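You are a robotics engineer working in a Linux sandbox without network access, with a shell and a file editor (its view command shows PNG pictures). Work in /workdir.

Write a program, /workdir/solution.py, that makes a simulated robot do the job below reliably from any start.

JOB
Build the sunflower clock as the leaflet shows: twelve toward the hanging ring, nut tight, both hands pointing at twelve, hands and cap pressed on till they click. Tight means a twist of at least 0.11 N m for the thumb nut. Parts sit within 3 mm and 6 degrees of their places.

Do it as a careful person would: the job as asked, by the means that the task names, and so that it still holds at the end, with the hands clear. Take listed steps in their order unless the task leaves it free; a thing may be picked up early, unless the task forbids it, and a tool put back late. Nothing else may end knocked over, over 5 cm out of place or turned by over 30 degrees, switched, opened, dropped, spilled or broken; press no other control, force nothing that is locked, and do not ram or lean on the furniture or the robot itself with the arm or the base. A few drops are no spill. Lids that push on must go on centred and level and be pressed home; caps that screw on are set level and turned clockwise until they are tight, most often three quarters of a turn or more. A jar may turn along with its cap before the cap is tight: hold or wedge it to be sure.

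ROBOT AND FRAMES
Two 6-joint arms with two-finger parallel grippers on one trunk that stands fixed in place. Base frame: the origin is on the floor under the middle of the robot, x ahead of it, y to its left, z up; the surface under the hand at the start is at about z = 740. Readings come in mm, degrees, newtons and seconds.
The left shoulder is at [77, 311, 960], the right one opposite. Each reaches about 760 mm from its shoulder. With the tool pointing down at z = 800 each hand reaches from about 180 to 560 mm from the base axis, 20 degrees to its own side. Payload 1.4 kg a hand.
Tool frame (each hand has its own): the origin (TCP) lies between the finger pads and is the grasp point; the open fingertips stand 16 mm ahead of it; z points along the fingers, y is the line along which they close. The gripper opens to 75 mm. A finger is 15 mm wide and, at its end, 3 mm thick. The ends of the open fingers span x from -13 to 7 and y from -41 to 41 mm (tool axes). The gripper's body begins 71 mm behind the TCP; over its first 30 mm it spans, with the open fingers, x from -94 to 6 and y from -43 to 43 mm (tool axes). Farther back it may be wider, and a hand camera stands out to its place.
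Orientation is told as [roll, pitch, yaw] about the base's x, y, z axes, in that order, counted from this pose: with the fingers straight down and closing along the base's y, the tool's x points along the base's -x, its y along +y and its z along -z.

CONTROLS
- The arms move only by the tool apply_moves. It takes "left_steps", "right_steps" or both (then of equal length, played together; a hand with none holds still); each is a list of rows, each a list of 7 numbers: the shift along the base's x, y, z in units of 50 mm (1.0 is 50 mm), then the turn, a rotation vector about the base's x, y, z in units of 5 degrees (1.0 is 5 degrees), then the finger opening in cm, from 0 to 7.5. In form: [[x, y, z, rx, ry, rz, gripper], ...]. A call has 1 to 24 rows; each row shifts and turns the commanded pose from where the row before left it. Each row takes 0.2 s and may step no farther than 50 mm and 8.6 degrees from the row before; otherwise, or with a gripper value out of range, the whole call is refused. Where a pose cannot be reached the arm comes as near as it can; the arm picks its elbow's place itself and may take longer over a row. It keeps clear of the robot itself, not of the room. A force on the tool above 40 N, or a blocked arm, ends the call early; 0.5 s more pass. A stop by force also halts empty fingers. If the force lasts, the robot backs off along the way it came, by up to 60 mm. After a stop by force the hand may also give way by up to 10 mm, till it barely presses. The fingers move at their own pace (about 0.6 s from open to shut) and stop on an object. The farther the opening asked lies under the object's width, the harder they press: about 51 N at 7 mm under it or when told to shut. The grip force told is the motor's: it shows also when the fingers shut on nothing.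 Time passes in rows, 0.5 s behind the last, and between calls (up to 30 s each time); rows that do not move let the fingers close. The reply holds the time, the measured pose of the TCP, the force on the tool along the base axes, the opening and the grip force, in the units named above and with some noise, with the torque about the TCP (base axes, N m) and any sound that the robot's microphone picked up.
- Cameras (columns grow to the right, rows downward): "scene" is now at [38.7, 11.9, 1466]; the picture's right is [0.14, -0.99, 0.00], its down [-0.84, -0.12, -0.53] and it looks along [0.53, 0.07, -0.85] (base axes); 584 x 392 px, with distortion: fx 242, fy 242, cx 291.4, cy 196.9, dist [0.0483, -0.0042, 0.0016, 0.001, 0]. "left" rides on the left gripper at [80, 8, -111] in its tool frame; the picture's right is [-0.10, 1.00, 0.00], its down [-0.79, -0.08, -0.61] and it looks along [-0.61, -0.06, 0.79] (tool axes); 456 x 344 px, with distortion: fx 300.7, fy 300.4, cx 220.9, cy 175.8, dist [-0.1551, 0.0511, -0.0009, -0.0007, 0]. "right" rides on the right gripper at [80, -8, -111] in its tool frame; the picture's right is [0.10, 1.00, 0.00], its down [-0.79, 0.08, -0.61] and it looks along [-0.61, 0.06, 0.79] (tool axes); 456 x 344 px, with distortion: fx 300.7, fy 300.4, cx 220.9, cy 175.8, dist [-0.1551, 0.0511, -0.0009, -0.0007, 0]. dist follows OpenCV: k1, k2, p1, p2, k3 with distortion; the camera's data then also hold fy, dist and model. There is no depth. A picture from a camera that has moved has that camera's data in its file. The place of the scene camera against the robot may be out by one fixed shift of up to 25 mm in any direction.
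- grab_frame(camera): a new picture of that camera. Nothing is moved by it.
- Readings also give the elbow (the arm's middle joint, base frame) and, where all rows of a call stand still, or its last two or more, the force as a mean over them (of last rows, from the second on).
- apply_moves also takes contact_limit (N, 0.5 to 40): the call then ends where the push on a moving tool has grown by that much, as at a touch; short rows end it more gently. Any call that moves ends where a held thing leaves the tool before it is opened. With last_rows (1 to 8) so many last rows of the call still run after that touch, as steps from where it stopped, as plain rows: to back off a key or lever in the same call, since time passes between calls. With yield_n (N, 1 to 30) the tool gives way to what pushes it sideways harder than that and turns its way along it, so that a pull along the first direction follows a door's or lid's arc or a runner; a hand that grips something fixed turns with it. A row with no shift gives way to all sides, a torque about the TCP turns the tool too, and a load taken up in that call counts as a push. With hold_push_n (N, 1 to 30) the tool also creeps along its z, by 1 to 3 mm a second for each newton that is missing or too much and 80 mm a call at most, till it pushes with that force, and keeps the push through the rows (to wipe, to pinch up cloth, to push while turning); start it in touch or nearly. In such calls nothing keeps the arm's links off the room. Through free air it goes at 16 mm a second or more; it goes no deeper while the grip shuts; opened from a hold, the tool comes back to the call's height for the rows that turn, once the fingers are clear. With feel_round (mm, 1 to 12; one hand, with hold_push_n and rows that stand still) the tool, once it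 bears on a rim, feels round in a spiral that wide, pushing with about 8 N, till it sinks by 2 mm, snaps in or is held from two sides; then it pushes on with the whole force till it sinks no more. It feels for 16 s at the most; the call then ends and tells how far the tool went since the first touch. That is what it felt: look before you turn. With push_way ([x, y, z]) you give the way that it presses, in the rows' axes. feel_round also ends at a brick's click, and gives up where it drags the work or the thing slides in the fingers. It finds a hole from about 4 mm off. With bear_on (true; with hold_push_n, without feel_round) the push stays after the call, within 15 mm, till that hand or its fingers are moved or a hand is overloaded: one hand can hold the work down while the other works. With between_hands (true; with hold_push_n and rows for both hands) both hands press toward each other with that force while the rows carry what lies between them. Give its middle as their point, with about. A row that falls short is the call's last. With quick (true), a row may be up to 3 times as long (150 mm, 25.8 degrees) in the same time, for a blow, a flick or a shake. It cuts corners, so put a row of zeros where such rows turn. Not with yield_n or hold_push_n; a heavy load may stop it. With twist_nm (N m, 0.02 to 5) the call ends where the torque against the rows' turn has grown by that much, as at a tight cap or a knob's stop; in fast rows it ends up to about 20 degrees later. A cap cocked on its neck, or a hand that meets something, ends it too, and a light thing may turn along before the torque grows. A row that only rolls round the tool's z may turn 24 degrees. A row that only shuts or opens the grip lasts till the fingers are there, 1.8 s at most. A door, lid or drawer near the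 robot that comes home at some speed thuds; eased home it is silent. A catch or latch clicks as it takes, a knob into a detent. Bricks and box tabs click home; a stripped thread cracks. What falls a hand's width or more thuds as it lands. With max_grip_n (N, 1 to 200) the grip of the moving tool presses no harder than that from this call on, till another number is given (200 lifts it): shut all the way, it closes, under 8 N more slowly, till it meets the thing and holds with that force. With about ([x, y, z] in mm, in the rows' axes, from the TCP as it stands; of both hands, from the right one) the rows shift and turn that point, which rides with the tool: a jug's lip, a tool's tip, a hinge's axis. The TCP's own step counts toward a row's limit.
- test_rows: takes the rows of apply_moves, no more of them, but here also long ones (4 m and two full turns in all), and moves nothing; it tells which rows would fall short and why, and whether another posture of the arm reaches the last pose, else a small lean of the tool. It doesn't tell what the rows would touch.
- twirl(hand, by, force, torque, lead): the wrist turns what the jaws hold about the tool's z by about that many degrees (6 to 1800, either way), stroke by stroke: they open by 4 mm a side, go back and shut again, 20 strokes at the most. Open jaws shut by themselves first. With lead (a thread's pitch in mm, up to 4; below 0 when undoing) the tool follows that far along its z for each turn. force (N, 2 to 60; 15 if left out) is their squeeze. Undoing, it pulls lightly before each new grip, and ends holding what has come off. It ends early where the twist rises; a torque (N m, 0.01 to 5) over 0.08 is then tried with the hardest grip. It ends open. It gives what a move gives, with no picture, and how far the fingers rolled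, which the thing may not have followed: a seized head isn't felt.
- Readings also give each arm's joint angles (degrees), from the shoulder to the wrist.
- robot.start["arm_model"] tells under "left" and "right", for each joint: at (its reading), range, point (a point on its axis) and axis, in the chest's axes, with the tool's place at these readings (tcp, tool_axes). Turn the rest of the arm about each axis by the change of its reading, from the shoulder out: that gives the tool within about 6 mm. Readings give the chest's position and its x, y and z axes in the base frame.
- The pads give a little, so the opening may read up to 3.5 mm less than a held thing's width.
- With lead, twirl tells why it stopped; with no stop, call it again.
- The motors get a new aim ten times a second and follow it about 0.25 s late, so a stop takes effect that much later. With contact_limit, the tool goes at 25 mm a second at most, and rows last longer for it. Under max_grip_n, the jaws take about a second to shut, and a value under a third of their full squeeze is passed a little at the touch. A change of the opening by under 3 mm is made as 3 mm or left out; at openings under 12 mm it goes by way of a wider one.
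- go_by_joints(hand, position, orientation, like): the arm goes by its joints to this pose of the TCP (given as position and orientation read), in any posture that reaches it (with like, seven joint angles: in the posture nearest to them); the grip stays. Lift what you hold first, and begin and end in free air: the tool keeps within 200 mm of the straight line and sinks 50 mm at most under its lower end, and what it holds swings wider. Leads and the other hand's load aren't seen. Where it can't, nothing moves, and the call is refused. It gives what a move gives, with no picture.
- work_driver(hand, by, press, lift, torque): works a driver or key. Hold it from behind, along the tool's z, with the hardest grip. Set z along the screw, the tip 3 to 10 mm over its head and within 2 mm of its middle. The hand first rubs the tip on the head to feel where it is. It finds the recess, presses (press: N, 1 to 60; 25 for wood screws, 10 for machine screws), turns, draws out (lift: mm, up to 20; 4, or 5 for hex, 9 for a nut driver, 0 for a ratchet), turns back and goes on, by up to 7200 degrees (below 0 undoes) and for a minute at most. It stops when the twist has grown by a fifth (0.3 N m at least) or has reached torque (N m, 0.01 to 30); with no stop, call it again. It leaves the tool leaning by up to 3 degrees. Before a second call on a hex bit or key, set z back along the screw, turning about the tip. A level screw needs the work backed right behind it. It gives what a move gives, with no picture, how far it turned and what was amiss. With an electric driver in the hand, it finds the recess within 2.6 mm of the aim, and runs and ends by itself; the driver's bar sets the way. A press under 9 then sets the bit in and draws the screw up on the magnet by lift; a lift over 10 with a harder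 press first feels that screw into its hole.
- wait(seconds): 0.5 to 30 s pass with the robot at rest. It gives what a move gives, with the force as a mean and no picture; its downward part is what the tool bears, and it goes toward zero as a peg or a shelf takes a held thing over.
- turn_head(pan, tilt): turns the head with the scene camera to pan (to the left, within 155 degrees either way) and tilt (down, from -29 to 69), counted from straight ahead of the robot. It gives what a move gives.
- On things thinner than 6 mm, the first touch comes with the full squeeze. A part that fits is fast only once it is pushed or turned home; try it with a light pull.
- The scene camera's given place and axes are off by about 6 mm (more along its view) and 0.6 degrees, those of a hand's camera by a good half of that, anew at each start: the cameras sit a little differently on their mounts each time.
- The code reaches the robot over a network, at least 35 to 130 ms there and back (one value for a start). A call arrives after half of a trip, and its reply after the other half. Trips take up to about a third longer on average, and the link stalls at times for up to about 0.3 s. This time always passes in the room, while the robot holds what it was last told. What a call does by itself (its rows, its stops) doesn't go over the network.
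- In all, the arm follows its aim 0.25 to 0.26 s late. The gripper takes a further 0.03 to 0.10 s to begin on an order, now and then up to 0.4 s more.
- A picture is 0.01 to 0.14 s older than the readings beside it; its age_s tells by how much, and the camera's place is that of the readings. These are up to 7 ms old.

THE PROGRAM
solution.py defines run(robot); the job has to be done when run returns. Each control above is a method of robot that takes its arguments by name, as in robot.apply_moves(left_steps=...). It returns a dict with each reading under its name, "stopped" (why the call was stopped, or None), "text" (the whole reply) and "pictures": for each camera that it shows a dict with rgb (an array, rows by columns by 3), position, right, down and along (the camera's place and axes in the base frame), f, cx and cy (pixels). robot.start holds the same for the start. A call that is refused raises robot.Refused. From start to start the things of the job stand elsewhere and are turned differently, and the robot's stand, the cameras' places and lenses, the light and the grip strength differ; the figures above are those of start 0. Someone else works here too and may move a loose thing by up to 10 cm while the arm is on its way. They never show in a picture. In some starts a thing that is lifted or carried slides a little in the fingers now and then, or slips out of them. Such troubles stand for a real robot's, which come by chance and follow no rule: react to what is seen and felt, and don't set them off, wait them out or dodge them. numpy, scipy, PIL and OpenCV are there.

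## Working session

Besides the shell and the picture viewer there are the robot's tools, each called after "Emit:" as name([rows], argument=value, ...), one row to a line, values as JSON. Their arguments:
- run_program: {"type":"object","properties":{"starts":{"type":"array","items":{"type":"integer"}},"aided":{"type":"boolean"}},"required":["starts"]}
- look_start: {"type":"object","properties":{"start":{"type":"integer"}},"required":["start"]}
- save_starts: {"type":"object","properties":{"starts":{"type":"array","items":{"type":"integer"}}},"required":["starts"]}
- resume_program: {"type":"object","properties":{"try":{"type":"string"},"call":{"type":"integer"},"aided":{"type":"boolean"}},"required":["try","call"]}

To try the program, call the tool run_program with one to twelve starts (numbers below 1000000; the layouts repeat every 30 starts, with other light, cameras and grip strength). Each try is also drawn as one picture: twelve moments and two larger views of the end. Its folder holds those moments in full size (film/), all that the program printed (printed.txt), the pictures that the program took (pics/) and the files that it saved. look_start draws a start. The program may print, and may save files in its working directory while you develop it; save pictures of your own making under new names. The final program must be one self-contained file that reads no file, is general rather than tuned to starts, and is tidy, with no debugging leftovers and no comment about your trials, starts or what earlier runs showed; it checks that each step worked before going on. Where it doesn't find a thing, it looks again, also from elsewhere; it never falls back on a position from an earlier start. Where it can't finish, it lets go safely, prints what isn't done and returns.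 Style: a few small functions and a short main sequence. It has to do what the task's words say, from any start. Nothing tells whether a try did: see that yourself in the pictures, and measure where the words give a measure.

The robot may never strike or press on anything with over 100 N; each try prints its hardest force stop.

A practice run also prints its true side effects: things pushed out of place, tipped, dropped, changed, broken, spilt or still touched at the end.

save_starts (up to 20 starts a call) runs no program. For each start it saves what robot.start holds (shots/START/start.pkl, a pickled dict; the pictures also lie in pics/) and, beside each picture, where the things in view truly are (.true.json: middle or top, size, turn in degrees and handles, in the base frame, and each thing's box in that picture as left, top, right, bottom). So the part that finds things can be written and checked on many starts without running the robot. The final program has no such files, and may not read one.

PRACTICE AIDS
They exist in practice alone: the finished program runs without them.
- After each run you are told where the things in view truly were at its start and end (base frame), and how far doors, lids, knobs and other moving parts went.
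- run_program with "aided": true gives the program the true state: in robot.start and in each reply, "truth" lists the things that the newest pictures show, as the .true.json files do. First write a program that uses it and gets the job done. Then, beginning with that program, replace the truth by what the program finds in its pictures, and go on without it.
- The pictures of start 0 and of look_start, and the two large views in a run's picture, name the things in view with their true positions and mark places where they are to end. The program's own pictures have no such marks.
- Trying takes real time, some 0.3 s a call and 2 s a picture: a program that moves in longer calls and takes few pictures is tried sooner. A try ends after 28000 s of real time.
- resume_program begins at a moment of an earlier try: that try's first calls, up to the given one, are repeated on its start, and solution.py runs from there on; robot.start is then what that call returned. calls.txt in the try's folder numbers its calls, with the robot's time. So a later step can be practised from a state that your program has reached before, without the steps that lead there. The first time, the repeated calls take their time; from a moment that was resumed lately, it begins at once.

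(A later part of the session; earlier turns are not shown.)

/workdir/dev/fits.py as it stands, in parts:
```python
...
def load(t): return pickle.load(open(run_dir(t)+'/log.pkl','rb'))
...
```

Emit:
run_program(starts=[213,228,200,201,203,204,205,206,207,208,209,210])

```text
start 213: the program ran to its end; ended at 1416 s after 1177 calls; force stops 0; side effects: none; picture: runs/053_start213/film.png
truly, at the start (base frame, mm): clock back middle [567.0, 105.0, 794.0], turned -90.0 degrees; wooden petal middle [293.0, 266.0, 745.0], turned -101.0 degrees; wooden petal middle [446.0, 323.0, 754.0], turned 146.0 degrees; wooden petal middle [585.0, 329.0, 754.0], turned 90.0 degrees; wooden petal middle [687.0, 330.0, 754.0], turned 99.0 degrees; wooden petal middle [232.0, -40.0, 745.0], turned 49.0 degrees; wooden petal middle [510.0, -119.0, 754.0], turned -90.0 degrees; wooden petal middle [531.0, 465.0, 754.0], turned 91.0 degrees; wooden petal middle [678.0, 508.0, 754.0], turned 39.0 degrees; seed face middle [627.0, -144.0, 758.0], turned -2.0 degrees; thumb nut middle [477.0, 511.0, 753.0], turned 90.0 degrees; hour hand middle [461.0, -230.0, 753.0], turned -90.0 degrees; end cap middle [349.0, 418.0, 746.0], turned 106.0 degrees; sunflower clock parts board middle [555.0, 105.0, 744.0], turned -90.0 degrees
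truly, at the end (base frame, mm): clock back middle [459.0, 52.0, 794.0], turned -89.0 degrees; wooden petal middle [525.0, 21.0, 778.0], turned -21.0 degrees; wooden petal middle [523.0, 86.0, 778.0], turned 23.0 degrees; wooden petal middle [413.0, 130.0, 778.0], turned 113.0 degrees; wooden petal middle [368.0, 83.0, 778.0], turned 159.0 degrees; wooden petal middle [480.0, -26.0, 778.0], turned -67.0 degrees; wooden petal middle [415.0, -28.0, 778.0], turned -111.0 degrees; wooden petal middle [477.0, 131.0, 778.0], turned 69.0 degrees; wooden petal middle [369.0, 18.0, 778.0], turned -156.0 degrees; seed face middle [446.0, 53.0, 792.0], turned -90.0 degrees; thumb nut middle [447.0, 52.0, 805.0], turned 9.0 degrees; hour hand middle [462.0, 52.0, 817.0], turned -89.0 degrees; minute hand middle [472.0, 53.0, 828.0], turned -89.0 degrees; end cap middle [447.0, 52.0, 839.0], turned 67.0 degrees; coffee bean beaker middle [340.0, -650.0, 920.0], turned 90.0 degrees; sponge middle [485.0, -555.0, 896.0]
Missed: the fingers did not get down beside the face.
The clock is built.

start 228: the program ran to its end; ended at 1460 s after 1123 calls; force stops 0; side effects: none; picture: runs/053_start228/film.png
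truly, at the start (base frame, mm): clock back middle [563.0, 109.0, 794.0], turned -90.0 degrees; wooden petal middle [379.0, 368.0, 754.0], turned 151.0 degrees; wooden petal middle [504.0, 333.0, 754.0], turned 90.0 degrees; wooden petal middle [579.0, 333.0, 754.0], turned 90.0 degrees; wooden petal middle [654.0, 334.0, 754.0], turned 90.0 degrees; wooden petal middle [355.0, -36.0, 751.0], turned 152.0 degrees; wooden petal middle [506.0, -115.0, 754.0], turned -90.0 degrees; wooden petal middle [579.0, 458.0, 754.0], turned 90.0 degrees; wooden petal middle [675.0, 510.0, 754.0], turned 163.0 degrees; seed face middle [626.0, -131.0, 758.0], turned -90.0 degrees; thumb nut middle [500.0, 421.0, 753.0], turned -162.0 degrees; hour hand middle [457.0, -226.0, 753.0], turned -90.0 degrees; end cap middle [404.0, 481.0, 755.0], turned 142.0 degrees; sunflower clock parts board middle [550.0, 109.0, 744.0], turned -90.0 degrees
truly, at the end (base frame, mm): clock back middle [454.0, 46.0, 794.0], turned -88.0 degrees; wooden petal middle [521.0, 17.0, 778.0], turned -20.0 degrees; wooden petal middle [519.0, 82.0, 778.0], turned 26.0 degrees; wooden petal middle [472.0, 125.0, 778.0], turned 69.0 degrees; wooden petal middle [362.0, 76.0, 778.0], turned 159.0 degrees; wooden petal middle [476.0, -30.0, 778.0], turned -66.0 degrees; wooden petal middle [412.0, -33.0, 778.0], turned -111.0 degrees; wooden petal middle [407.0, 124.0, 778.0], turned 114.0 degrees; wooden petal middle [365.0, 11.0, 778.0], turned -155.0 degrees; seed face middle [441.0, 46.0, 792.0], turned -88.0 degrees; thumb nut middle [442.0, 46.0, 805.0], turned 136.0 degrees; hour hand middle [457.0, 47.0, 817.0], turned -88.0 degrees; minute hand middle [467.0, 47.0, 828.0], turned -88.0 degrees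; end cap middle [442.0, 46.0, 839.0], turned 84.0 degrees; coffee bean beaker middle [340.0, -650.0, 920.0], turned 90.0 degrees; sponge middle [485.0, -555.0, 896.0]
Missed: the petal is not where it was.
The clock is built.

start 200: the program ran to its end; ended at 1654 s after 1235 calls; force stops 0; side effects: none; picture: runs/053_start200/film.png
truly, at the start (base frame, mm): clock back middle [567.0, 105.0, 794.0], turned -90.0 degrees; wooden petal middle [258.0, 327.0, 745.0], turned 115.0 degrees; wooden petal middle [510.0, 329.0, 754.0], turned 90.0 degrees; wooden petal middle [585.0, 329.0, 754.0], turned 90.0 degrees; wooden petal middle [735.0, 467.0, 751.0], turned 97.0 degrees; wooden petal middle [277.0, -75.0, 745.0], turned 80.0 degrees; wooden petal middle [494.0, -98.0, 754.0], turned 29.0 degrees; wooden petal middle [576.0, 526.0, 754.0], turned 119.0 degrees; wooden petal middle [660.0, 454.0, 754.0], turned 90.0 degrees; seed face middle [630.0, -135.0, 758.0], turned -90.0 degrees; thumb nut middle [480.0, 468.0, 753.0], turned 68.0 degrees; hour hand middle [461.0, -230.0, 753.0], turned -90.0 degrees; minute hand middle [581.0, -255.0, 753.0], turned -90.0 degrees; end cap middle [439.0, 344.0, 755.0], turned 119.0 degrees; sponge middle [485.0, -555.0, 896.0]
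truly, at the end (base frame, mm): clock back middle [460.0, 47.0, 794.0], turned -88.0 degrees; wooden petal middle [527.0, 18.0, 778.0], turned -20.0 degrees; wooden petal middle [524.0, 82.0, 778.0], turned 25.0 degrees; wooden petal middle [478.0, 125.0, 778.0], turned 67.0 degrees; wooden petal middle [372.0, 11.0, 778.0], turned -155.0 degrees; wooden petal middle [419.0, -31.0, 778.0], turned -111.0 degrees; wooden petal middle [483.0, -29.0, 778.0], turned -65.0 degrees; wooden petal middle [413.0, 125.0, 778.0], turned 113.0 degrees; wooden petal middle [368.0, 77.0, 778.0], turned 160.0 degrees; seed face middle [447.0, 47.0, 792.0], turned -88.0 degrees; thumb nut middle [448.0, 47.0, 805.0], turned -21.0 degrees; hour hand middle [463.0, 48.0, 817.0], turned -88.0 degrees; minute hand middle [473.0, 48.0, 828.0], turned -87.0 degrees; end cap middle [448.0, 47.0, 839.0], turned 90.0 degrees; coffee bean beaker middle [340.0, -650.0, 920.0], turned 90.0 degrees; sponge middle [485.0, -555.0, 896.0]
Missed: the petal is not where it was.
Missed: the nut is not down on the face.
The clock is built.

start 201: the program ran to its end; ended at 1496 s after 1207 calls; force stops 0; side effects: none; picture: runs/053_start201/film.png
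truly, at the start (base frame, mm): clock back middle [567.0, 105.0, 794.0], turned -90.0 degrees; wooden petal middle [290.0, 309.0, 745.0], turned -19.0 degrees; wooden petal middle [495.0, 304.0, 754.0], turned -147.0 degrees; wooden petal middle [585.0, 329.0, 754.0], turned 90.0 degrees; wooden petal middle [660.0, 329.0, 754.0], turned 90.0 degrees; wooden petal middle [360.0, -86.0, 751.0], turned -142.0 degrees; wooden petal middle [474.0, -310.0, 754.0], turned 1.0 degrees; wooden petal middle [560.0, 501.0, 754.0], turned 1.0 degrees; wooden petal middle [674.0, 521.0, 754.0], turned 114.0 degrees; seed face middle [630.0, -116.0, 758.0], turned 0.0 degrees; thumb nut middle [517.0, 435.0, 753.0], turned 106.0 degrees; hour hand middle [461.0, -230.0, 753.0], turned -90.0 degrees; end cap middle [444.0, 550.0, 746.0], turned -27.0 degrees; sunflower clock parts board middle [555.0, 105.0, 744.0], turned -90.0 degrees
truly, at the end (base frame, mm): clock back middle [458.0, 45.0, 794.0], turned -88.0 degrees; wooden petal middle [525.0, 15.0, 778.0], turned -20.0 degrees; wooden petal middle [522.0, 81.0, 778.0], turned 26.0 degrees; wooden petal middle [476.0, 124.0, 778.0], turned 70.0 degrees; wooden petal middle [367.0, 75.0, 778.0], turned 159.0 degrees; wooden petal middle [479.0, -32.0, 778.0], turned -66.0 degrees; wooden petal middle [415.0, -33.0, 778.0], turned -111.0 degrees; wooden petal middle [411.0, 123.0, 778.0], turned 114.0 degrees; wooden petal middle [368.0, 10.0, 778.0], turned -156.0 degrees; seed face middle [445.0, 45.0, 792.0], turned -89.0 degrees; thumb nut middle [445.0, 45.0, 805.0], turned 9.0 degrees; hour hand middle [461.0, 45.0, 817.0], turned -88.0 degrees; minute hand middle [471.0, 45.0, 828.0], turned -89.0 degrees;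 end cap middle [445.0, 45.0, 839.0], turned -43.0 degrees; coffee bean beaker middle [340.0, -650.0, 920.0], turned 90.0 degrees; sponge middle [485.0, -555.0, 896.0]
The clock is built.

start 203: the program ran to its end; ended at 1629 s after 1316 calls; force stops 0; side effects: none; picture: runs/053_start203/film.png
truly, at the start (base frame, mm): clock back middle [533.0, 101.0, 794.0], turned -179.0 degrees; wooden petal middle [418.0, 407.0, 754.0], turned 22.0 degrees; wooden petal middle [299.0, 296.0, 745.0], turned -63.0 degrees; wooden petal middle [585.0, 329.0, 754.0], turned 90.0 degrees; wooden petal middle [698.0, 374.0, 754.0], turned -10.0 degrees; wooden petal middle [423.0, -85.0, 754.0], turned -1.0 degrees; wooden petal middle [510.0, -119.0, 754.0], turned -90.0 degrees; wooden petal middle [585.0, 454.0, 754.0], turned 90.0 degrees; wooden petal middle [710.0, 516.0, 754.0], turned 89.0 degrees; seed face middle [630.0, -135.0, 758.0], turned -90.0 degrees; thumb nut middle [487.0, 520.0, 753.0], turned 148.0 degrees; hour hand middle [461.0, -230.0, 753.0], turned -90.0 degrees; end cap middle [446.0, 467.0, 755.0], turned -78.0 degrees; sunflower clock parts board middle [555.0, 105.0, 744.0], turned -90.0 degrees
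truly, at the end (base frame, mm): clock back middle [446.0, 30.0, 794.0], turned -179.0 degrees; wooden petal middle [523.0, 77.0, 778.0], turned 25.0 degrees; wooden petal middle [526.0, 12.0, 778.0], turned -21.0 degrees; wooden petal middle [476.0, 122.0, 778.0], turned 69.0 degrees; wooden petal middle [368.0, 73.0, 778.0], turned 159.0 degrees; wooden petal middle [479.0, -34.0, 778.0], turned -66.0 degrees; wooden petal middle [415.0, -36.0, 778.0], turned -111.0 degrees; wooden petal middle [412.0, 120.0, 778.0], turned 113.0 degrees; wooden petal middle [368.0, 9.0, 778.0], turned -156.0 degrees; seed face middle [445.0, 43.0, 792.0], turned -179.0 degrees; thumb nut middle [446.0, 43.0, 805.0], turned 53.0 degrees; hour hand middle [446.0, 27.0, 817.0], turned -179.0 degrees; minute hand middle [446.0, 17.0, 828.0], turned -180.0 degrees; end cap middle [446.0, 43.0, 839.0], turned -135.0 degrees; coffee bean beaker middle [340.0, -650.0, 920.0], turned 90.0 degrees; sponge middle [485.0, -555.0, 896.0]
Missed: the minute hand is out of reach.
The clock is built.

start 204: the program ran to its end; ended at 1521 s after 1155 calls; force stops 0; side effects: none; picture: runs/053_start204/film.png
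truly, at the start (base frame, mm): clock back middle [567.0, 105.0, 794.0], turned -90.0 degrees; wooden petal middle [392.0, 480.0, 754.0], turned 40.0 degrees; wooden petal middle [427.0, 307.0, 754.0], turned 146.0 degrees; wooden petal middle [585.0, 329.0, 754.0], turned 90.0 degrees; wooden petal middle [710.0, 360.0, 754.0], turned 179.0 degrees; wooden petal middle [374.0, -93.0, 752.0], turned -13.0 degrees; wooden petal middle [402.0, -314.0, 754.0], turned 99.0 degrees; wooden petal middle [585.0, 454.0, 754.0], turned 90.0 degrees; wooden petal middle [678.0, 436.0, 754.0], turned -15.0 degrees; seed face middle [630.0, -135.0, 758.0], turned -90.0 degrees; thumb nut middle [518.0, 512.0, 753.0], turned -177.0 degrees; hour hand middle [461.0, -230.0, 753.0], turned -90.0 degrees; end cap middle [476.0, 489.0, 755.0], turned 123.0 degrees; sunflower clock parts board middle [555.0, 105.0, 744.0], turned -90.0 degrees
truly, at the end (base frame, mm): clock back middle [462.0, 47.0, 794.0], turned -88.0 degrees; wooden petal middle [527.0, 81.0, 778.0], turned 25.0 degrees; wooden petal middle [530.0, 17.0, 778.0], turned -20.0 degrees; wooden petal middle [414.0, 124.0, 778.0], turned 115.0 degrees; wooden petal middle [373.0, 12.0, 778.0], turned -155.0 degrees; wooden petal middle [485.0, -29.0, 778.0], turned -65.0 degrees; wooden petal middle [420.0, -34.0, 778.0], turned -111.0 degrees; wooden petal middle [480.0, 126.0, 778.0], turned 69.0 degrees; wooden petal middle [370.0, 76.0, 778.0], turned 160.0 degrees; seed face middle [451.0, 46.0, 792.0], turned -88.0 degrees; thumb nut middle [518.0, 512.0, 753.0], turned -177.0 degrees; hour hand middle [461.0, -230.0, 753.0], turned -90.0 degrees; minute hand middle [581.0, -255.0, 753.0], turned -90.0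 degrees; end cap middle [476.0, 489.0, 755.0], turned 123.0 degrees; coffee bean beaker middle [340.0, -650.0, 920.0], turned 90.0 degrees; sponge middle [485.0, -555.0, 896.0]
Missed: the petal is not where it was.
Missed: the petal is not where it was.
Missed: the petal is not where it was.
Missed: the petal does not sit right.
Missed: the thumb nut is out of reach.
Missed: the thumb nut is out of reach.
Missed: the thumb nut is out of reach.
Missed: the thumb nut is out of reach.
Missed: the thumb nut is out of reach.
Missed: the thumb nut is out of reach.
Missed: the thumb nut is out of reach.
Missed: the thumb nut is out of reach.
Not done: gave up after 8 tries. On the clock: ['petal', 'petal', 'petal', 'petal', 'petal', 'petal', 'petal', 'petal', 'face'].

start 205: the program ran to its end; ended at 1358 s after 1090 calls; force stops 0; side effects: none; picture: runs/053_start205/film.png
truly, at the start (base frame, mm): clock back middle [567.0, 105.0, 794.0], turned -90.0 degrees; wooden petal middle [231.0, 171.0, 745.0], turned 102.0 degrees; wooden petal middle [458.0, 364.0, 754.0], turned 6.0 degrees; wooden petal middle [585.0, 329.0, 754.0], turned 90.0 degrees; wooden petal middle [711.0, 393.0, 754.0], turned -98.0 degrees; wooden petal middle [370.0, -136.0, 752.0], turned -147.0 degrees; wooden petal middle [432.0, -315.0, 754.0], turned 107.0 degrees; wooden petal middle [552.0, 510.0, 754.0], turned -161.0 degrees; wooden petal middle [671.0, 517.0, 754.0], turned -78.0 degrees; seed face middle [630.0, -135.0, 758.0], turned -90.0 degrees; thumb nut middle [505.0, 435.0, 753.0], turned -90.0 degrees; hour hand middle [461.0, -230.0, 753.0], turned -90.0 degrees; minute hand middle [581.0, -255.0, 753.0], turned -90.0 degrees; end cap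 middle [461.0, 313.0, 755.0], turned -147.0 degrees; sponge middle [485.0, -555.0, 896.0]; sunflower clock parts board middle [555.0, 105.0, 744.0], turned -90.0 degrees
truly, at the end (base frame, mm): clock back middle [449.0, 41.0, 794.0], turned -90.0 degrees; wooden petal middle [514.0, 9.0, 778.0], turned -22.0 degrees; wooden petal middle [514.0, 73.0, 778.0], turned 23.0 degrees; wooden petal middle [469.0, 118.0, 778.0], turned 67.0 degrees; wooden petal middle [359.0, 9.0, 778.0], turned -158.0 degrees; wooden petal middle [469.0, -36.0, 778.0], turned -68.0 degrees; wooden petal middle [404.0, -38.0, 778.0], turned -113.0 degrees; wooden petal middle [404.0, 118.0, 778.0], turned 113.0 degrees; wooden petal middle [359.0, 72.0, 778.0], turned 158.0 degrees; seed face middle [436.0, 41.0, 792.0], turned -90.0 degrees; thumb nut middle [437.0, 41.0, 805.0], turned 167.0 degrees; hour hand middle [452.0, 41.0, 817.0], turned -89.0 degrees; minute hand middle [462.0, 41.0, 828.0], turned -90.0 degrees; end cap middle [437.0, 41.0, 839.0], turned -176.0 degrees; coffee bean beaker middle [340.0, -650.0, 920.0], turned 90.0 degrees; sponge middle [485.0, -555.0, 896.0]
The clock is built.

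start 206: the program ran to its end; ended at 1381 s after 1093 calls; force stops 0; side effects: none; picture: runs/053_start206/film.png
truly, at the start (base frame, mm): clock back middle [547.0, 111.0, 794.0], turned -91.0 degrees; wooden petal middle [304.0, 291.0, 745.0], turned 68.0 degrees; wooden petal middle [421.0, 531.0, 754.0], turned -73.0 degrees; wooden petal middle [567.0, 335.0, 754.0], turned 89.0 degrees; wooden petal middle [642.0, 334.0, 754.0], turned 89.0 degrees; wooden petal middle [328.0, -122.0, 750.0], turned -144.0 degrees; wooden petal middle [457.0, -119.0, 754.0], turned 142.0 degrees; wooden petal middle [537.0, 514.0, 754.0], turned 12.0 degrees; wooden petal middle [701.0, 482.0, 754.0], turned -51.0 degrees; seed face middle [608.0, -129.0, 758.0], turned -91.0 degrees; thumb nut middle [483.0, 426.0, 753.0], turned 60.0 degrees; hour hand middle [437.0, -223.0, 753.0], turned -91.0 degrees; end cap middle [440.0, 410.0, 755.0], turned -28.0 degrees; sunflower clock parts board middle [535.0, 111.0, 744.0], turned -91.0 degrees
truly, at the end (base frame, mm): clock back middle [436.0, 47.0, 794.0], turned -89.0 degrees; wooden petal middle [503.0, 16.0, 778.0], turned -21.0 degrees; wooden petal middle [500.0, 81.0, 778.0], turned 24.0 degrees; wooden petal middle [453.0, 126.0, 778.0], turned 70.0 degrees; wooden petal middle [346.0, 77.0, 778.0], turned 159.0 degrees; wooden petal middle [458.0, -31.0, 778.0], turned -66.0 degrees; wooden petal middle [394.0, -31.0, 778.0], turned -110.0 degrees; wooden petal middle [390.0, 124.0, 778.0], turned 112.0 degrees; wooden petal middle [347.0, 12.0, 778.0], turned -156.0 degrees; seed face middle [423.0, 47.0, 792.0], turned -90.0 degrees; thumb nut middle [423.0, 47.0, 805.0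], turned -14.0 degrees; hour hand middle [439.0, 47.0, 817.0], turned -88.0 degrees; minute hand middle [449.0, 47.0, 828.0], turned -89.0 degrees; end cap middle [423.0, 47.0, 839.0], turned -72.0 degrees; coffee bean beaker middle [340.0, -650.0, 920.0], turned 90.0 degrees; sponge middle [485.0, -555.0, 896.0]
Missed: the petal is not where it was.
The clock is built.

start 207: the program ran to its end; ended at 1315 s after 1118 calls; force stops 0; side effects: none; picture: runs/053_start207/film.png
truly, at the start (base frame, mm): clock back middle [567.0, 105.0, 794.0], turned -90.0 degrees; wooden petal middle [435.0, 329.0, 754.0], turned 90.0 degrees; wooden petal middle [303.0, 272.0, 745.0], turned 51.0 degrees; wooden petal middle [585.0, 329.0, 754.0], turned 90.0 degrees; wooden petal middle [660.0, 329.0, 754.0], turned 90.0 degrees; wooden petal middle [392.0, -131.0, 754.0], turned 0.0 degrees; wooden petal middle [421.0, -311.0, 754.0], turned -176.0 degrees; wooden petal middle [585.0, 454.0, 754.0], turned 90.0 degrees; wooden petal middle [680.0, 491.0, 754.0], turned 139.0 degrees; seed face middle [630.0, -135.0, 758.0], turned -90.0 degrees; thumb nut middle [492.0, 491.0, 753.0], turned 2.0 degrees; hour hand middle [461.0, -230.0, 753.0], turned -90.0 degrees; minute hand middle [581.0, -255.0, 753.0], turned -90.0 degrees; end cap middle [428.0, 466.0, 755.0], turned -93.0 degrees; sunflower clock parts board middle [555.0, 105.0, 744.0], turned -90.0 degrees
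truly, at the end (base frame, mm): clock back middle [457.0, 48.0, 794.0], turned -88.0 degrees; wooden petal middle [521.0, 84.0, 778.0], turned 25.0 degrees; wooden petal middle [524.0, 19.0, 778.0], turned -20.0 degrees; wooden petal middle [475.0, 128.0, 778.0], turned 69.0 degrees; wooden petal middle [366.0, 77.0, 778.0], turned 160.0 degrees; wooden petal middle [416.0, -31.0, 778.0], turned -110.0 degrees; wooden petal middle [478.0, -29.0, 778.0], turned -68.0 degrees; wooden petal middle [410.0, 124.0, 778.0], turned 114.0 degrees; wooden petal middle [369.0, 12.0, 778.0], turned -155.0 degrees; seed face middle [444.0, 48.0, 792.0], turned -88.0 degrees; thumb nut middle [444.0, 48.0, 805.0], turned -73.0 degrees; hour hand middle [460.0, 48.0, 817.0], turned -88.0 degrees; minute hand middle [470.0, 49.0, 828.0], turned -88.0 degrees; end cap middle [444.0, 48.0, 839.0], turned -148.0 degrees; coffee bean beaker middle [340.0, -650.0, 920.0], turned 90.0 degrees; sponge middle [485.0, -555.0, 896.0]
The clock is built.

start 208: the program ran to its end; ended at 1413 s after 1107 calls; force stops 1, the hardest at 41 N; side effects: none; picture: runs/053_start208/film.png
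truly, at the start (base frame, mm): clock back middle [541.0, 108.0, 794.0], turned -91.0 degrees; wooden petal middle [324.0, 349.0, 745.0], turned -59.0 degrees; wooden petal middle [473.0, 326.0, 754.0], turned 109.0 degrees; wooden petal middle [562.0, 332.0, 754.0], turned 89.0 degrees; wooden petal middle [637.0, 330.0, 754.0], turned 89.0 degrees; wooden petal middle [333.0, -24.0, 745.0], turned -98.0 degrees; wooden petal middle [480.0, -115.0, 754.0], turned -91.0 degrees; wooden petal middle [564.0, 457.0, 754.0], turned 89.0 degrees; wooden petal middle [660.0, 499.0, 754.0], turned -57.0 degrees; seed face middle [599.0, -133.0, 758.0], turned -91.0 degrees; thumb nut middle [470.0, 493.0, 753.0], turned -123.0 degrees; hour hand middle [428.0, -225.0, 753.0], turned -91.0 degrees; minute hand middle [548.0, -252.0, 753.0], turned -91.0 degrees; end cap middle [384.0, 492.0, 755.0], turned 157.0 degrees; sunflower clock parts board middle [528.0, 108.0, 744.0], turned -91.0 degrees
truly, at the end (base frame, mm): clock back middle [429.0, 44.0, 794.0], turned -89.0 degrees; wooden petal middle [495.0, 13.0, 778.0], turned -22.0 degrees; wooden petal middle [494.0, 79.0, 778.0], turned 25.0 degrees; wooden petal middle [447.0, 123.0, 778.0], turned 70.0 degrees; wooden petal middle [339.0, 74.0, 778.0], turned 159.0 degrees; wooden petal middle [450.0, -33.0, 778.0], turned -67.0 degrees; wooden petal middle [385.0, -36.0, 778.0], turned -112.0 degrees; wooden petal middle [384.0, 121.0, 778.0], turned 113.0 degrees; wooden petal middle [339.0, 9.0, 778.0], turned -155.0 degrees; seed face middle [417.0, 43.0, 792.0], turned -89.0 degrees; thumb nut middle [417.0, 44.0, 805.0], turned 128.0 degrees; hour hand middle [433.0, 44.0, 817.0], turned -88.0 degrees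; minute hand middle [443.0, 44.0, 828.0], turned -88.0 degrees; end cap middle [417.0, 44.0, 839.0], turned 84.0 degrees; coffee bean beaker middle [340.0, -650.0, 920.0], turned 90.0 degrees; sponge middle [485.0, -555.0, 896.0]
Missed: the right arm was stopped (stopped in row 10 (right hand): the force on the tool passed its limit at 41 N (the readings are from after the stop); the commanded pose is now the measured one).
Missed: the fingers did not get down beside the petal.
Missed: the left arm was stopped (stopped in row 6 (left hand): the held thing left the tool; the commanded pose is now the measured one).
The clock is built.

start 209: the program ran to its end; ended at 1354 s after 1085 calls; force stops 0; side effects: none; picture: runs/053_start209/film.png
truly, at the start (base frame, mm): clock back middle [538.0, 82.0, 794.0], turned 1.0 degrees; wooden petal middle [236.0, 319.0, 745.0], turned 27.0 degrees; wooden petal middle [457.0, 519.0, 754.0], turned -47.0 degrees; wooden petal middle [560.0, 333.0, 754.0], turned -26.0 degrees; wooden petal middle [660.0, 329.0, 754.0], turned 90.0 degrees; wooden petal middle [278.0, -7.0, 745.0], turned -67.0 degrees; wooden petal middle [451.0, -118.0, 754.0], turned 164.0 degrees; wooden petal middle [616.0, 487.0, 754.0], turned -78.0 degrees; wooden petal middle [728.0, 498.0, 754.0], turned 158.0 degrees; seed face middle [603.0, -140.0, 758.0], turned 89.0 degrees; thumb nut middle [477.0, 410.0, 753.0], turned -11.0 degrees; hour hand middle [461.0, -230.0, 753.0], turned -90.0 degrees; minute hand middle [581.0, -255.0, 753.0], turned -90.0 degrees; end cap middle [420.0, 419.0, 755.0], turned -15.0 degrees; sunflower clock parts board middle [555.0, 105.0, 744.0], turned -90.0 degrees; sponge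 middle [485.0, -555.0, 896.0]
truly, at the end (base frame, mm): clock back middle [443.0, 61.0, 794.0], turned 2.0 degrees; wooden petal middle [523.0, 19.0, 778.0], turned -20.0 degrees; wooden petal middle [520.0, 84.0, 778.0], turned 25.0 degrees; wooden petal middle [472.0, 128.0, 778.0], turned 70.0 degrees; wooden petal middle [363.0, 78.0, 778.0], turned 160.0 degrees; wooden petal middle [478.0, -28.0, 778.0], turned -66.0 degrees; wooden petal middle [413.0, -32.0, 778.0], turned -111.0 degrees; wooden petal middle [409.0, 125.0, 778.0], turned 114.0 degrees; wooden petal middle [366.0, 14.0, 778.0], turned -155.0 degrees; seed face middle [442.0, 49.0, 792.0], turned 2.0 degrees; thumb nut middle [443.0, 48.0, 805.0], turned -57.0 degrees; hour hand middle [442.0, 64.0, 817.0], turned 2.0 degrees; minute hand middle [442.0, 74.0, 828.0], turned 2.0 degrees; end cap middle [443.0, 48.0, 839.0], turned -54.0 degrees; coffee bean beaker middle [340.0, -650.0, 920.0], turned 90.0 degrees; sponge middle [485.0, -555.0, 896.0]
The clock is built.

start 210: the program ran to its end; ended at 1421 s after 1224 calls; force stops 0; side effects: none; picture: runs/053_start210/film.png
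truly, at the start (base frame, mm): clock back middle [546.0, 107.0, 794.0], turned -90.0 degrees; wooden petal middle [350.0, 313.0, 751.0], turned 137.0 degrees; wooden petal middle [330.0, 401.0, 750.0], turned 1.0 degrees; wooden petal middle [565.0, 330.0, 754.0], turned 90.0 degrees; wooden petal middle [640.0, 330.0, 754.0], turned 90.0 degrees; wooden petal middle [447.0, -310.0, 754.0], turned -60.0 degrees; wooden petal middle [409.0, -93.0, 754.0], turned 107.0 degrees; wooden petal middle [561.0, 504.0, 754.0], turned -82.0 degrees; wooden petal middle [688.0, 460.0, 754.0], turned -3.0 degrees; seed face middle [608.0, -134.0, 758.0], turned -90.0 degrees; thumb nut middle [485.0, 437.0, 753.0], turned -90.0 degrees; hour hand middle [438.0, -228.0, 753.0], turned -90.0 degrees; minute hand middle [558.0, -254.0, 753.0], turned -90.0 degrees; end cap middle [434.0, 357.0, 755.0], turned 126.0 degrees; sunflower clock parts board middle [534.0, 107.0, 744.0], turned -90.0 degrees
truly, at the end (base frame, mm): clock back middle [435.0, 47.0, 794.0], turned -88.0 degrees; wooden petal middle [499.0, 81.0, 778.0], turned 24.0 degrees; wooden petal middle [501.0, 17.0, 778.0], turned -21.0 degrees; wooden petal middle [451.0, 126.0, 778.0], turned 70.0 degrees; wooden petal middle [344.0, 75.0, 778.0], turned 160.0 degrees; wooden petal middle [457.0, -31.0, 778.0], turned -66.0 degrees; wooden petal middle [393.0, -33.0, 778.0], turned -110.0 degrees; wooden petal middle [387.0, 124.0, 778.0], turned 114.0 degrees; wooden petal middle [345.0, 11.0, 778.0], turned -155.0 degrees; seed face middle [422.0, 47.0, 792.0], turned -90.0 degrees; thumb nut middle [422.0, 46.0, 805.0], turned -161.0 degrees; hour hand middle [438.0, 47.0, 817.0], turned -88.0 degrees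; minute hand middle [448.0, 47.0, 828.0], turned -88.0 degrees; end cap middle [422.0, 46.0, 839.0], turned 82.0 degrees; coffee bean beaker middle [340.0, -650.0, 920.0], turned 90.0 degrees; sponge middle [485.0, -555.0, 896.0]
The clock is built.
```

```bash
cd /workdir; cat > /tmp/seq.py <<'EOF'
import json,glob,sys,numpy as np
fs=sorted(glob.glob(f'/workdir/runs/{sys.argv[1]}/pics/*.json'),key=lambda f:int(f.split('/')[-1].split('_')[0]))
last=None;out=[]
for f in fs:
    j=json.load(open(f)); p=np.array(j['position']); cam=f.split('_')[-1][0]
    if last is None or cam!=last[0] or np.linalg.norm(p-last[1])>50:
        out.append(f"{f.split('/')[-1].split('_')[0]}{cam}({p[0]:.0f},{p[1]:.0f},{p[2]:.0f})")
    last=(cam,p)
print(' '.join(out[int(sys.argv[2]):int(sys.argv[3]) if len(sys.argv)>3 else None]))
EOF
python3 /tmp/seq.py 053_start204 -100; cat dev/mock.py | head -40
```

```text
506r(411,-218,933) 508r(381,-208,881) 525r(387,-139,910) 611l(523,494,863) 613l(506,493,815) 620l(241,194,1036) 623l(511,489,882) 625l(515,516,822) 645l(559,486,928) 664l(269,125,914) 704l(577,274,869) 707l(538,379,859) 729l(447,373,934) 746l(272,-19,917) 787l(242,190,1034) 792r(272,-40,957) 794r(274,-38,906) 843l(242,193,1031) 846s(39,8,1466) 849r(353,-40,942) 852r(475,-184,886) 854r(500,-177,839) 866r(322,0,920) 912l(246,192,1030) 915s(39,8,1466) 918l(229,167,1074) 921l(282,293,1070) 924l(255,403,1072) 929r(224,-162,1066) 932r(275,-290,1070) 935r(256,-404,1067) 940l(320,141,1035) 945r(328,-66,1032) 948s(39,8,1466) 955r(260,-121,1028) 958s(39,8,1466) 961l(229,168,1072) 964l(277,294,1073) 967l(256,403,1072) 972r(226,-163,1068) 975r(279,-292,1067) 978r(256,-406,1067) 983l(321,140,1035) 988r(330,-66,1033) 991s(39,8,1466) 998l(243,193,1032) 1001s(39,8,1466) 1004l(230,168,1072) 1007l(280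,291,1073) 1010l(256,402,1073) 1015r(226,-162,1068) 1018r(276,-290,1066) 1021r(254,-404,1068) 1026l(319,141,1036) 1031r(326,-66,1034) 1034s(39,8,1466) 1041r(259,-123,1029) 1044s(39,8,1466) 1047l(230,168,1072) 1050l(281,292,1072) 1053l(254,402,1073) 1058r(227,-163,1069) 1061r(275,-293,1066) 1064r(252,-406,1067) 1069l(322,142,1036) 1074r(329,-68,1032) 1077s(39,8,1466) 1084l(243,191,1032) 1087s(39,8,1466) 1090l(230,166,1072) 1093l(278,292,1072) 1096l(256,402,1072) 1101r(226,-161,1066) 1104r(274,-291,1066) 1107r(252,-406,1067) 1112l(320,142,1036) 1117r(328,-66,1033) 1120s(39,8,1466) 1127r(263,-124,1030) 1130s(39,8,1466) 1133l(232,167,1072) 1136l(279,293,1072) 1139l(256,402,1074) 1144r(223,-164,1067) 1147r(279,-291,1067) 1150r(252,-405,1069) 1155l(321,142,1035) 1160r(328,-67,1033) 1163s(39,8,1466) 1170l(242,193,1032) 1173s(39,8,1466) 1176l(230,167,1072) 1179l(278,294,1072) 1182l(255,404,1072) 1187r(226,-164,1067) 1190r(276,-290,1068) 1193r(256,-405,1069) 1198l(320,143,1035) 1203r(326,-66,1034) 1206s(39,8,1466)
import sys;sys.path.insert(0,'/workdir/dev')
from ts import *
PARTS={'wooden petal':PETAL,'seed face':FACE,'thumb nut':NUT,'end cap':CAP,'hour hand':HOUR,'minute hand':MINUTE}
def bench_of(s):
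    class R: start=pickle.load(open(f'/workdir/shots/{s}/start.pkl','rb'))
    b=Bench(R);T=truth(s);seen=[]
    c=[t for t in T if t['name']=='clock back'][0];b.clock.pose=frame((*c['centre'][:2],STAR),c['yaw']+90)@frame((-12,0,0))
    tr=[t for t in T if 'board' in t['name']];b.tray=frame((*tr[0]['centre'][:2],BOARD)) if tr else level(b.clock.pose,BOARD)
    for t in T:
        if t['name'] in PARTS:
            p=PARTS[t['name']];yaw=t['yaw']+(90 if p in(FACE,HOUR,MINUTE) else 0);h=p.shape.points[:,2].max()
            P=frame(t['centre'],yaw)@frame(({HOUR.name:-15.5,MINUTE.name:-25.5}.get(p.name,0),0,-h/2))
            if t.get('tilt',0)>3:
                r=b.relief();best=None
                for a in range(0,360,15):
                    Q=frame(t['centre'])@frame(yaw=a)@frame(pitch=t['tilt'])@frame(yaw=yaw-a)@frame((0,0,-h/2));m=carry(Q,p.shape.marks[:,:3]);pen=(Relief([(TRAY,b.tray)]).under(m)-m[:,2]).max()
                    if best is None or pen<best[0]: best=pen,Q
                if p is PETAL: P=best[1]
            b.loose.append(Thing(p,P))
    return b
if __name__=='__main__':
  for s in map(int,sys.argv[1:] or range(30)):
    b=bench_of(s);o=[];t0=time.time()
    def do(th,goal,aside=False):
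        txt=th.part.name[:3]
        for _ in range(7):
            try: p=plan(b,th,goal,aside)
            except Missed: txt+=f' FAIL{th.pose[:2,3]}';break
            if p.kind=='drag':
                from push_sim import shove
                new=shove(th.part,th.pose,carry(p.tool,TIP),carry(p.target,TIP));new[2,3]=carry(p.target,TIP)[2]
                txt+=' D';th.pose=new;continue
            txt+=f" {p.arm.side[0]}{tilt(p.tool@FLIP):.0f}"
            if p.kind=='set' and th.part is PETAL: txt+='>%.0f'%(heading(goal)%360)+('o' if (inv(th.pose)@p.tool)[0,0]<0 else 'i')
            th.pose=p.target
            if p.kind=='set' or aside and p.kind=='move': break
        else: txt+=' FAIL'
        o.append(txt)
    W=frame(b.work_spot,heading(b.clock.pose))
    for th in list(b.loose):
```

```bash
cd /workdir; cat src/c_vision.py
```

```text
# ---------------------------------------------------------------- seeing

def ramp(value, zero, one):
    return np.clip((value - zero) / (one - zero), 0, 1)


TINTS = {  # how much a hue, saturation and brightness look like each colour, from 0 to 1
    "yellow": lambda h, s, v: ramp(s * h, 8, 38) * (0.4 + 0.6 * ramp(h, 34, 42)) * ramp(h, 88, 70) * ramp(v, 0.1, 0.35),
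    "green": lambda h, s, v: ramp(h, 50, 90) * ramp(h, 180, 150) * ramp(s, 0.1, 0.28),
    "orange": lambda h, s, v: ramp(h, 70, 48) * ramp(h, 10, 22) * ramp(s, 0.15, 0.85),
    "brass": lambda h, s, v: ramp(h, 70, 52) * ramp(h, 28, 38) * ramp(s, 0.3, 0.75) * ramp(v, 1.3, 0.5),
    "brown": lambda h, s, v: ramp(h, 44, 28) * ramp(h, -25, -5) * ramp(s, 0.08, 0.3) * ramp(v, 0.8, 0.45),
    "red": lambda h, s, v: ramp(abs(h), 20, 6) * ramp(s, 0.25, 0.65),
    "white": lambda h, s, v: ramp(v, 0.3, 1.0) * ramp(s, 0.45, 0.2),
    "grey": lambda h, s, v: ramp(s, 0.32, 0.2) * ramp(v, 0.15, 0.22) * ramp(v, 0.66, 0.56),
    "dark": lambda h, s, v: ramp(v, 0.6, 0.15) * ramp(s, 0.8, 0.3),
    "hole": lambda h, s, v: 1 - v ** 0.4,
}


def tint(rgb, colour):
    h, s, v = np.moveaxis(cv2.cvtColor(np.float32(rgb), cv2.COLOR_RGB2HSV), -1, 0)
    return TINTS[colour](wrap(h - 90) + 90, s, v)


def white_balance(picture):
    rgb = picture["rgb"] / 255
    grey = rgb[(tint(rgb, "grey") > 0.5) & (rgb.max(2) > 0.3)]
    return np.median(grey[:, 1:2] / grey, axis=0) if len(grey) > 500 else np.ones(3)


def camera_pose(picture):
    pose = frame(picture["position"])
    pose[:3, :3] = Rotation.from_matrix(np.c_[picture["right"], picture["down"], picture["along"]]).as_matrix()
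    return pose


class View:
    """A picture, the pose it was taken from, and the (shape, pose) pairs known to stand in it."""

    def __init__(self, picture, gains, pose, things=()):
        rgb = np.float32(picture["rgb"]) / 255
        self.rgb = np.float32(np.clip(rgb * (gains + (1 - gains) * ramp(rgb, 0.9, 1)), 0, 1))
        self.focal = np.array([picture["f"], picture.get("fy", picture["f"])])
        self.centre = np.array([picture["cx"], picture["cy"]])
        self.distortion = picture.get("dist", np.zeros(5))
        self.pose, self.things = pose, list(things)

    @property
    def eye(self):
        return self.pose[:3, 3]

    def project(self, points):
        local = carry(inv(self.pose), points)
        x, y = np.moveaxis(np.clip(local[..., :2] / np.maximum(local[..., 2:], 1e-3), -3, 3), -1, 0)
        k1, k2, p1, p2, k3 = self.distortion
        rr = np.minimum(x * x + y * y, 3)
        scale = 1 + rr * (k1 + rr * (k2 + rr * k3))
        return np.stack([x * scale + 2 * p1 * x * y + p2 * (rr + 2 * x * x),
                         y * scale + 2 * p2 * x * y + p1 * (rr + 2 * y * y)], -1) * self.focal + self.centre

    def sample(self, pixels):
        return cv2.remap(self.rgb, np.float32(pixels), None, cv2.INTER_CUBIC,
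                         borderMode=cv2.BORDER_REPLICATE).clip(0, 1)

    def covers(self, pixels):
        return np.all((pixels > 4) & (pixels < np.array(self.rgb.shape[1::-1]) - 5), axis=-1)

    def cast(self, points, extra=()):
        """Along the rays through the points: how far behind each the first thing lies, and its colour."""
        rays = points - self.eye
        ways = unit(rays)
        depth, colour = np.full(len(rays), np.inf), np.full(len(rays), "", "U8")
        for shape, pose in [*self.things, *extra]:
            eye = carry(inv(pose), self.eye)
            near = np.flatnonzero((ways @ (self.eye - pose[:3, 3])) ** 2 > eye @ eye - shape.radius ** 2)
            distance, hit = shape.cast(eye, ways[near] @ pose[:3, :3])
            first = distance < depth[near]
            depth[near[first]], colour[near[first]] = distance[first], hit[first]
        return depth - norm(rays, axis=1), colour

    def look_up(self, points, room=-8):
        """The colours at a 2-D array of points, and which of them are in view with some room behind them."""
        pixels = self.project(points)
        free = self.cast(points.reshape(-1, 3))[0].reshape(points.shape[:2]) > room
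        return self.sample(pixels), self.covers(pixels) & free


def outline(view, shape, pose):
    """The marks on a shape's visible outline, with their colours and outward normals in the picture."""
    points = carry(pose, shape.marks[:, :3])
    way, one, other = (shape.marks[:, i:i + 3] @ pose[:3, :3].T for i in (3, 6, 9))
    rays = points - view.eye
    index = np.flatnonzero(((one * rays).sum(1) * (other * rays).sum(1) < 0) & view.covers(view.project(points)))
    points, rays, way = points[index], rays[index], way[index]
    out = unit(np.cross(rays, way))
    out *= (np.sign((out * (one + other)[index]).sum(1)) * (rays @ view.pose[:3, 2]) / view.focal[0])[:, None]
    colours = shape.colours[shape.marks[index, 12].astype(int)]
    keep = np.isin(colours, [*TINTS, "metal"])
    for offset, allowance in ((-2.5, 10), (-1, 4), (1, 10), (3, 10)):
        behind, seen = view.cast(points + offset * out, [(shape, pose)])
        keep &= ((seen == colours) == (offset < 0)) & (behind > -allowance - 3 * norm(offset * out, axis=1))
    pixels = view.project(points)
    normals = unit(view.project(points + 0.1 * way) - pixels)[:, ::-1] * [1, -1]
    normals *= np.sign((normals * (view.project(points + out) - pixels)).sum(1))[:, None]
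    return shape.marks[index[keep], :3], colours[keep], pixels[keep], normals[keep]


def find_edges(view, colours, pixels, normals, reach):
    """Along each normal: the offset in pixels at which the colour ends, and how sure that is."""
    steps = np.arange(-reach - 3, reach + 3.01, 0.5)
    lines = pixels[:, None] + steps[:, None] * normals[:, None]
    strips = sum(view.sample(lines + k * normals[:, None, ::-1] * [1, -1]) for k in (-1, 0, 1)) / 3
    drop = np.full(strips.shape[:2], 0.12)
    for colour in set(colours) - {"metal"}:
        own = tint(strips[colours == colour], colour)
        drop[colours == colour] = -6.3 * gaussian_filter1d(own, 2.5, axis=1, order=1)
    slope = norm(gaussian_filter1d(strips, 1.2, axis=1, order=1), axis=2)
    peak = (slope >= np.roll(slope, 1, 1)) & (slope > np.roll(slope, -1, 1)) & (abs(steps) <= reach)
    best = (peak * drop * np.sqrt(slope) * np.exp(-0.5 * (steps / reach) ** 2)).argmax(1).clip(1, len(steps) - 2)
    row = np.arange(len(best))
    before, at, after = (slope[row, best + k] for k in (-1, 0, 1))
    fine = np.clip((before - after) / np.minimum(before - 2 * at + after, -1e-9), -1, 1) / 4
    return steps[best] + fine, ramp(drop[row, best], 0.02, 0.16) * ramp(at, 0.003, 0.012) * peak[row, best]


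def edge_terms(view, shape, pose, reach):
    """Per outline mark: how it moves with the pose, how far off it is, and its weight."""
    marks, colours, pixels, normals = outline(view, shape, pose)
    if len(marks) == 0:
        return np.zeros((0, 8))
    slopes = rates(lambda change: (view.project(carry(nudge(pose, change), marks)) * normals).sum(1), np.zeros(6))
    return np.column_stack([slopes, *find_edges(view, colours, pixels, normals, reach)])


def fit(view, shape, guess, slack, reaches=(12, 8, 5, 3, 2, 2), axes=np.eye(4), first_step=np.zeros(3)):
    """The pose near a guess that lays the shape's outline on the picture's edges, and the share that agrees.

    The slack tells how far the pose may stray along and round some axes that are fixed to the shape.
    """
    stray = rates(lambda change: gap(axes, nudge(np.eye(4), change) @ axes) / slack, np.zeros(6))
    pose, pull = frame(first_step) @ guess, stray.T @ stray
    for reach in reaches:
        terms = edge_terms(view, shape, pose, reach)
        if len(terms) < 12:
            return pose, 0.0
        slopes, offsets, sure = terms[:, :6], terms[:, 6], terms[:, 7]
        change, back = np.zeros(6), gap(pose, guess)
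        for scale in np.geomspace(reach, reach / 5, 6):
            weights = sure / (1 + ((offsets - slopes @ change) / scale) ** 2) ** 2
            change = np.linalg.solve(slopes.T @ (slopes * weights[:, None]) + pull,
                                     slopes.T @ (weights * offsets) + pull @ back)
        pose = nudge(pose, change)
    return pose, float(np.mean((sure > 0.2) & (abs(offsets - slopes @ change) < 1)))


def fit_round(view, shape, guess, slack, axes=np.eye(4)):
    """A close fit at the guess or, if that agrees clearly less, the best of some looser fits round it."""
    pose, share = fit(view, shape, guess, slack, (4, 3, 2, 2), axes)
    if share > 0.8:
        return pose, share
    steps = box((-4, 0, 4), (-4, 0, 4)) @ view.pose[:3, :2].T
    other = max((fit(view, shape, guess, slack, (10, 6, 4, 2, 2), axes, step) for step in steps), key=second)
    return other if other[1] > share + 0.12 else (pose, share)


def stencil(shape, colour, yaw, slant, step):
    """What a shape covers of a plan view, seen at a slant, and a band round that."""
    solids = [carry(frame(yaw=yaw), points) for own, points in shape.solids if own == colour]
    flat = [(points[:, :2] + points[:, 2:] * slant) / step for points in solids]
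    band = max(2, round(6 / step))
    half = int(max(abs(points).max() for points in flat)) + band + 2
    inner = np.zeros((2 * half + 1, 2 * half + 1), np.uint8)
    for points in flat:
        cv2.fillConvexPoly(inner, cv2.convexHull(np.int32((points + half) * 16)), 1, shift=4)
    grown = cv2.dilate(inner, cv2.getStructuringElement(cv2.MORPH_ELLIPSE, (2 * band + 1, 2 * band + 1)))
    return np.float32(inner), np.float32(grown - inner)


def search(view, shape, colour, yaws, middle, half, step):
    """Yields (score, pose), best first, where the picture, laid flat, has a patch of that colour and shape."""
    x, y = np.meshgrid(*(np.arange(-reach, reach, step) for reach in half))
    points = np.stack([x, y, 0 * x], -1) + middle
    rgb, seen = view.look_up(points, 15)
    seen = cv2.erode(np.float32(seen), np.ones((5, 5)))
    wide = np.ones((int(shape.points[:, 1].max() / step) * 2 + 5,) * 2)
    own = cv2.morphologyEx(np.float32(tint(rgb, colour) * seen), cv2.MORPH_TOPHAT, wide)
    ray = middle - view.eye
    scores = []
    for yaw in yaws:
        means = []
        for mask in stencil(shape, colour, yaw, ray[:2] / max(-ray[2], 20), step):
            total, area = (cv2.filter2D(image, -1, mask, borderType=cv2.BORDER_CONSTANT) for image in (own, seen))
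            means.append((total / np.maximum(area, 0.5), area / mask.sum()))
        scores.append((means[0][0] - means[1][0]) * ramp(means[0][1], 0.2, 0.8) * ramp(means[1][1], 0.1, 0.5))
    best, turn = np.max(scores, 0), np.argmax(scores, 0)
    while best.max() > 0:
        at = np.unravel_index(best.argmax(), best.shape)
        pose = frame(points[at], yaws[turn[at]])
        yield float(best[at]), pose
        best[norm(carry(inv(pose), points) / (1.3, 0.8, 1), axis=2) < shape.radius] = 0


Sighting = namedtuple("Sighting", "pose score part")


def closer_look(view, part, pose, slack, reaches):
    """Fits a part to a patch of its colour, in each way that it may lie there."""
    guesses = [(part, pose)] + [(part, pose @ frame((10, 0, 0), 180))] * (part is PETAL)
    if part is CAP:
        guesses += [(CAP_ON_SIDE, pose @ frame(yaw=yaw)) for yaw in range(0, 360, 30)]
    pose, share, part = max(((*fit(view, kind.shape, guess, slack, reaches), kind) for kind, guess in guesses),
                            key=lambda one: one[1] + 0.05 * one[2].upright)
    if part is CAP:
        red = view.sample(view.project(carry(pose, [lathe((radius, 12)) for radius in (1, 2, 3, 4)])))[..., 0]
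        part = CAP_ON_TOP if red.min() < 0.57 * np.percentile(red, 75) else CAP  # its hole is dark
    if part is FACE:
        pose, match = toward_twelve(view, pose)
        share *= ramp(match, 0.2, 0.5)
    return Sighting(pose, share, part)


def spot(view, part, middle, half, step, count, resting):
    """The likeliest few sightings of a part; resting(pose) tells the height and slack it has there."""
    found = []
    reaches = np.geomspace(2 + max(6, part.shape.radius / 7) * view.focal[0] / norm(middle - view.eye), 2, 5)
    for score, pose in itertools.islice(search(view, part.shape, part.colour, part.yaws, middle, half, step), count):
        height, slack = resting(pose)
        ray = pose[:3, 3] - view.eye
        seen = closer_look(view, part, frame(ray * (height - pose[2, 3]) / ray[2]) @ pose, slack, reaches)
        found.append(seen._replace(score=min(2 * score, 1) * seen.score))
    return sorted(found, key=second, reverse=True)


def turned_like(clock, other):
    """The star looks the same every 45 degrees: of those poses, the one that points most like another."""
    return clock @ frame(yaw=45 * round(wrap(heading(other) - heading(clock)) / 45))


def toward_ring(view, clock):
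    """A clock pose, turned so that it points at the hanging ring if that stands out."""
    circles = np.array([lathe((radius, 0)) + RING for radius in (12, 5, 19)])
    shifted = np.vstack([circles + (x, y, 0) for x in (-2, 0, 2) for y in (-2, 0, 2)])

    def contrast(pose):
        rgb, seen = view.look_up(carry(pose, shifted))
        on, inside, outside = np.moveaxis(rgb[..., 2].reshape(9, 3, -1), 1, 0)
        return max(np.mean(on - np.maximum(inside, outside), axis=1).max() * seen.mean(), 0.03)

    return max((clock @ frame(yaw=yaw) for yaw in range(0, 360, 45)), key=contrast)


@functools.cache
def dial():
    """Points in rings round the face, and how light its numerals and its pointer make each."""
    drawing, font = np.zeros((700, 700), np.float32), cv2.FONT_HERSHEY_SIMPLEX
    for hour in range(1, 13):
        width, height = cv2.getTextSize(str(hour), font, 2.6, 10)[0]
        x, y = 350 + 258 * np.sin(hour * np.pi / 6), 350 - 258 * np.cos(hour * np.pi / 6)
        cv2.putText(drawing, str(hour), (int(x - width / 2) + 3, int(y + height / 2) - 4), font, 2.6, 1, 10)
    cv2.fillConvexPoly(drawing, np.array([(350, 145), (325, 190), (375, 190)]), 1)
    points = np.array([lathe((radius, 5.5), sides=720) for radius in range(28, 63)])
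    pixels = np.float32(350 - 5 * points[..., 1::-1])
    light = cv2.remap(cv2.GaussianBlur(drawing, (0, 0), 5), pixels, None, cv2.INTER_LINEAR)
    return points, light - light.mean()


def toward_twelve(view, face):
    """A face pose, turned so that it points at the twelve, and how well the numerals match."""
    points, drawn = dial()
    rgb, seen = view.look_up(carry(face, points))
    light = (rgb[..., 2] - rgb[..., 2][seen].sum() / max(seen.sum(), 1)) * seen
    match = np.fft.irfft(np.fft.rfft(light) * np.fft.rfft(drawn).conj()).sum(0)
    return face @ frame(yaw=match.argmax() / 2), match.max() / (norm(light) * norm(drawn) + 1e-9)
```

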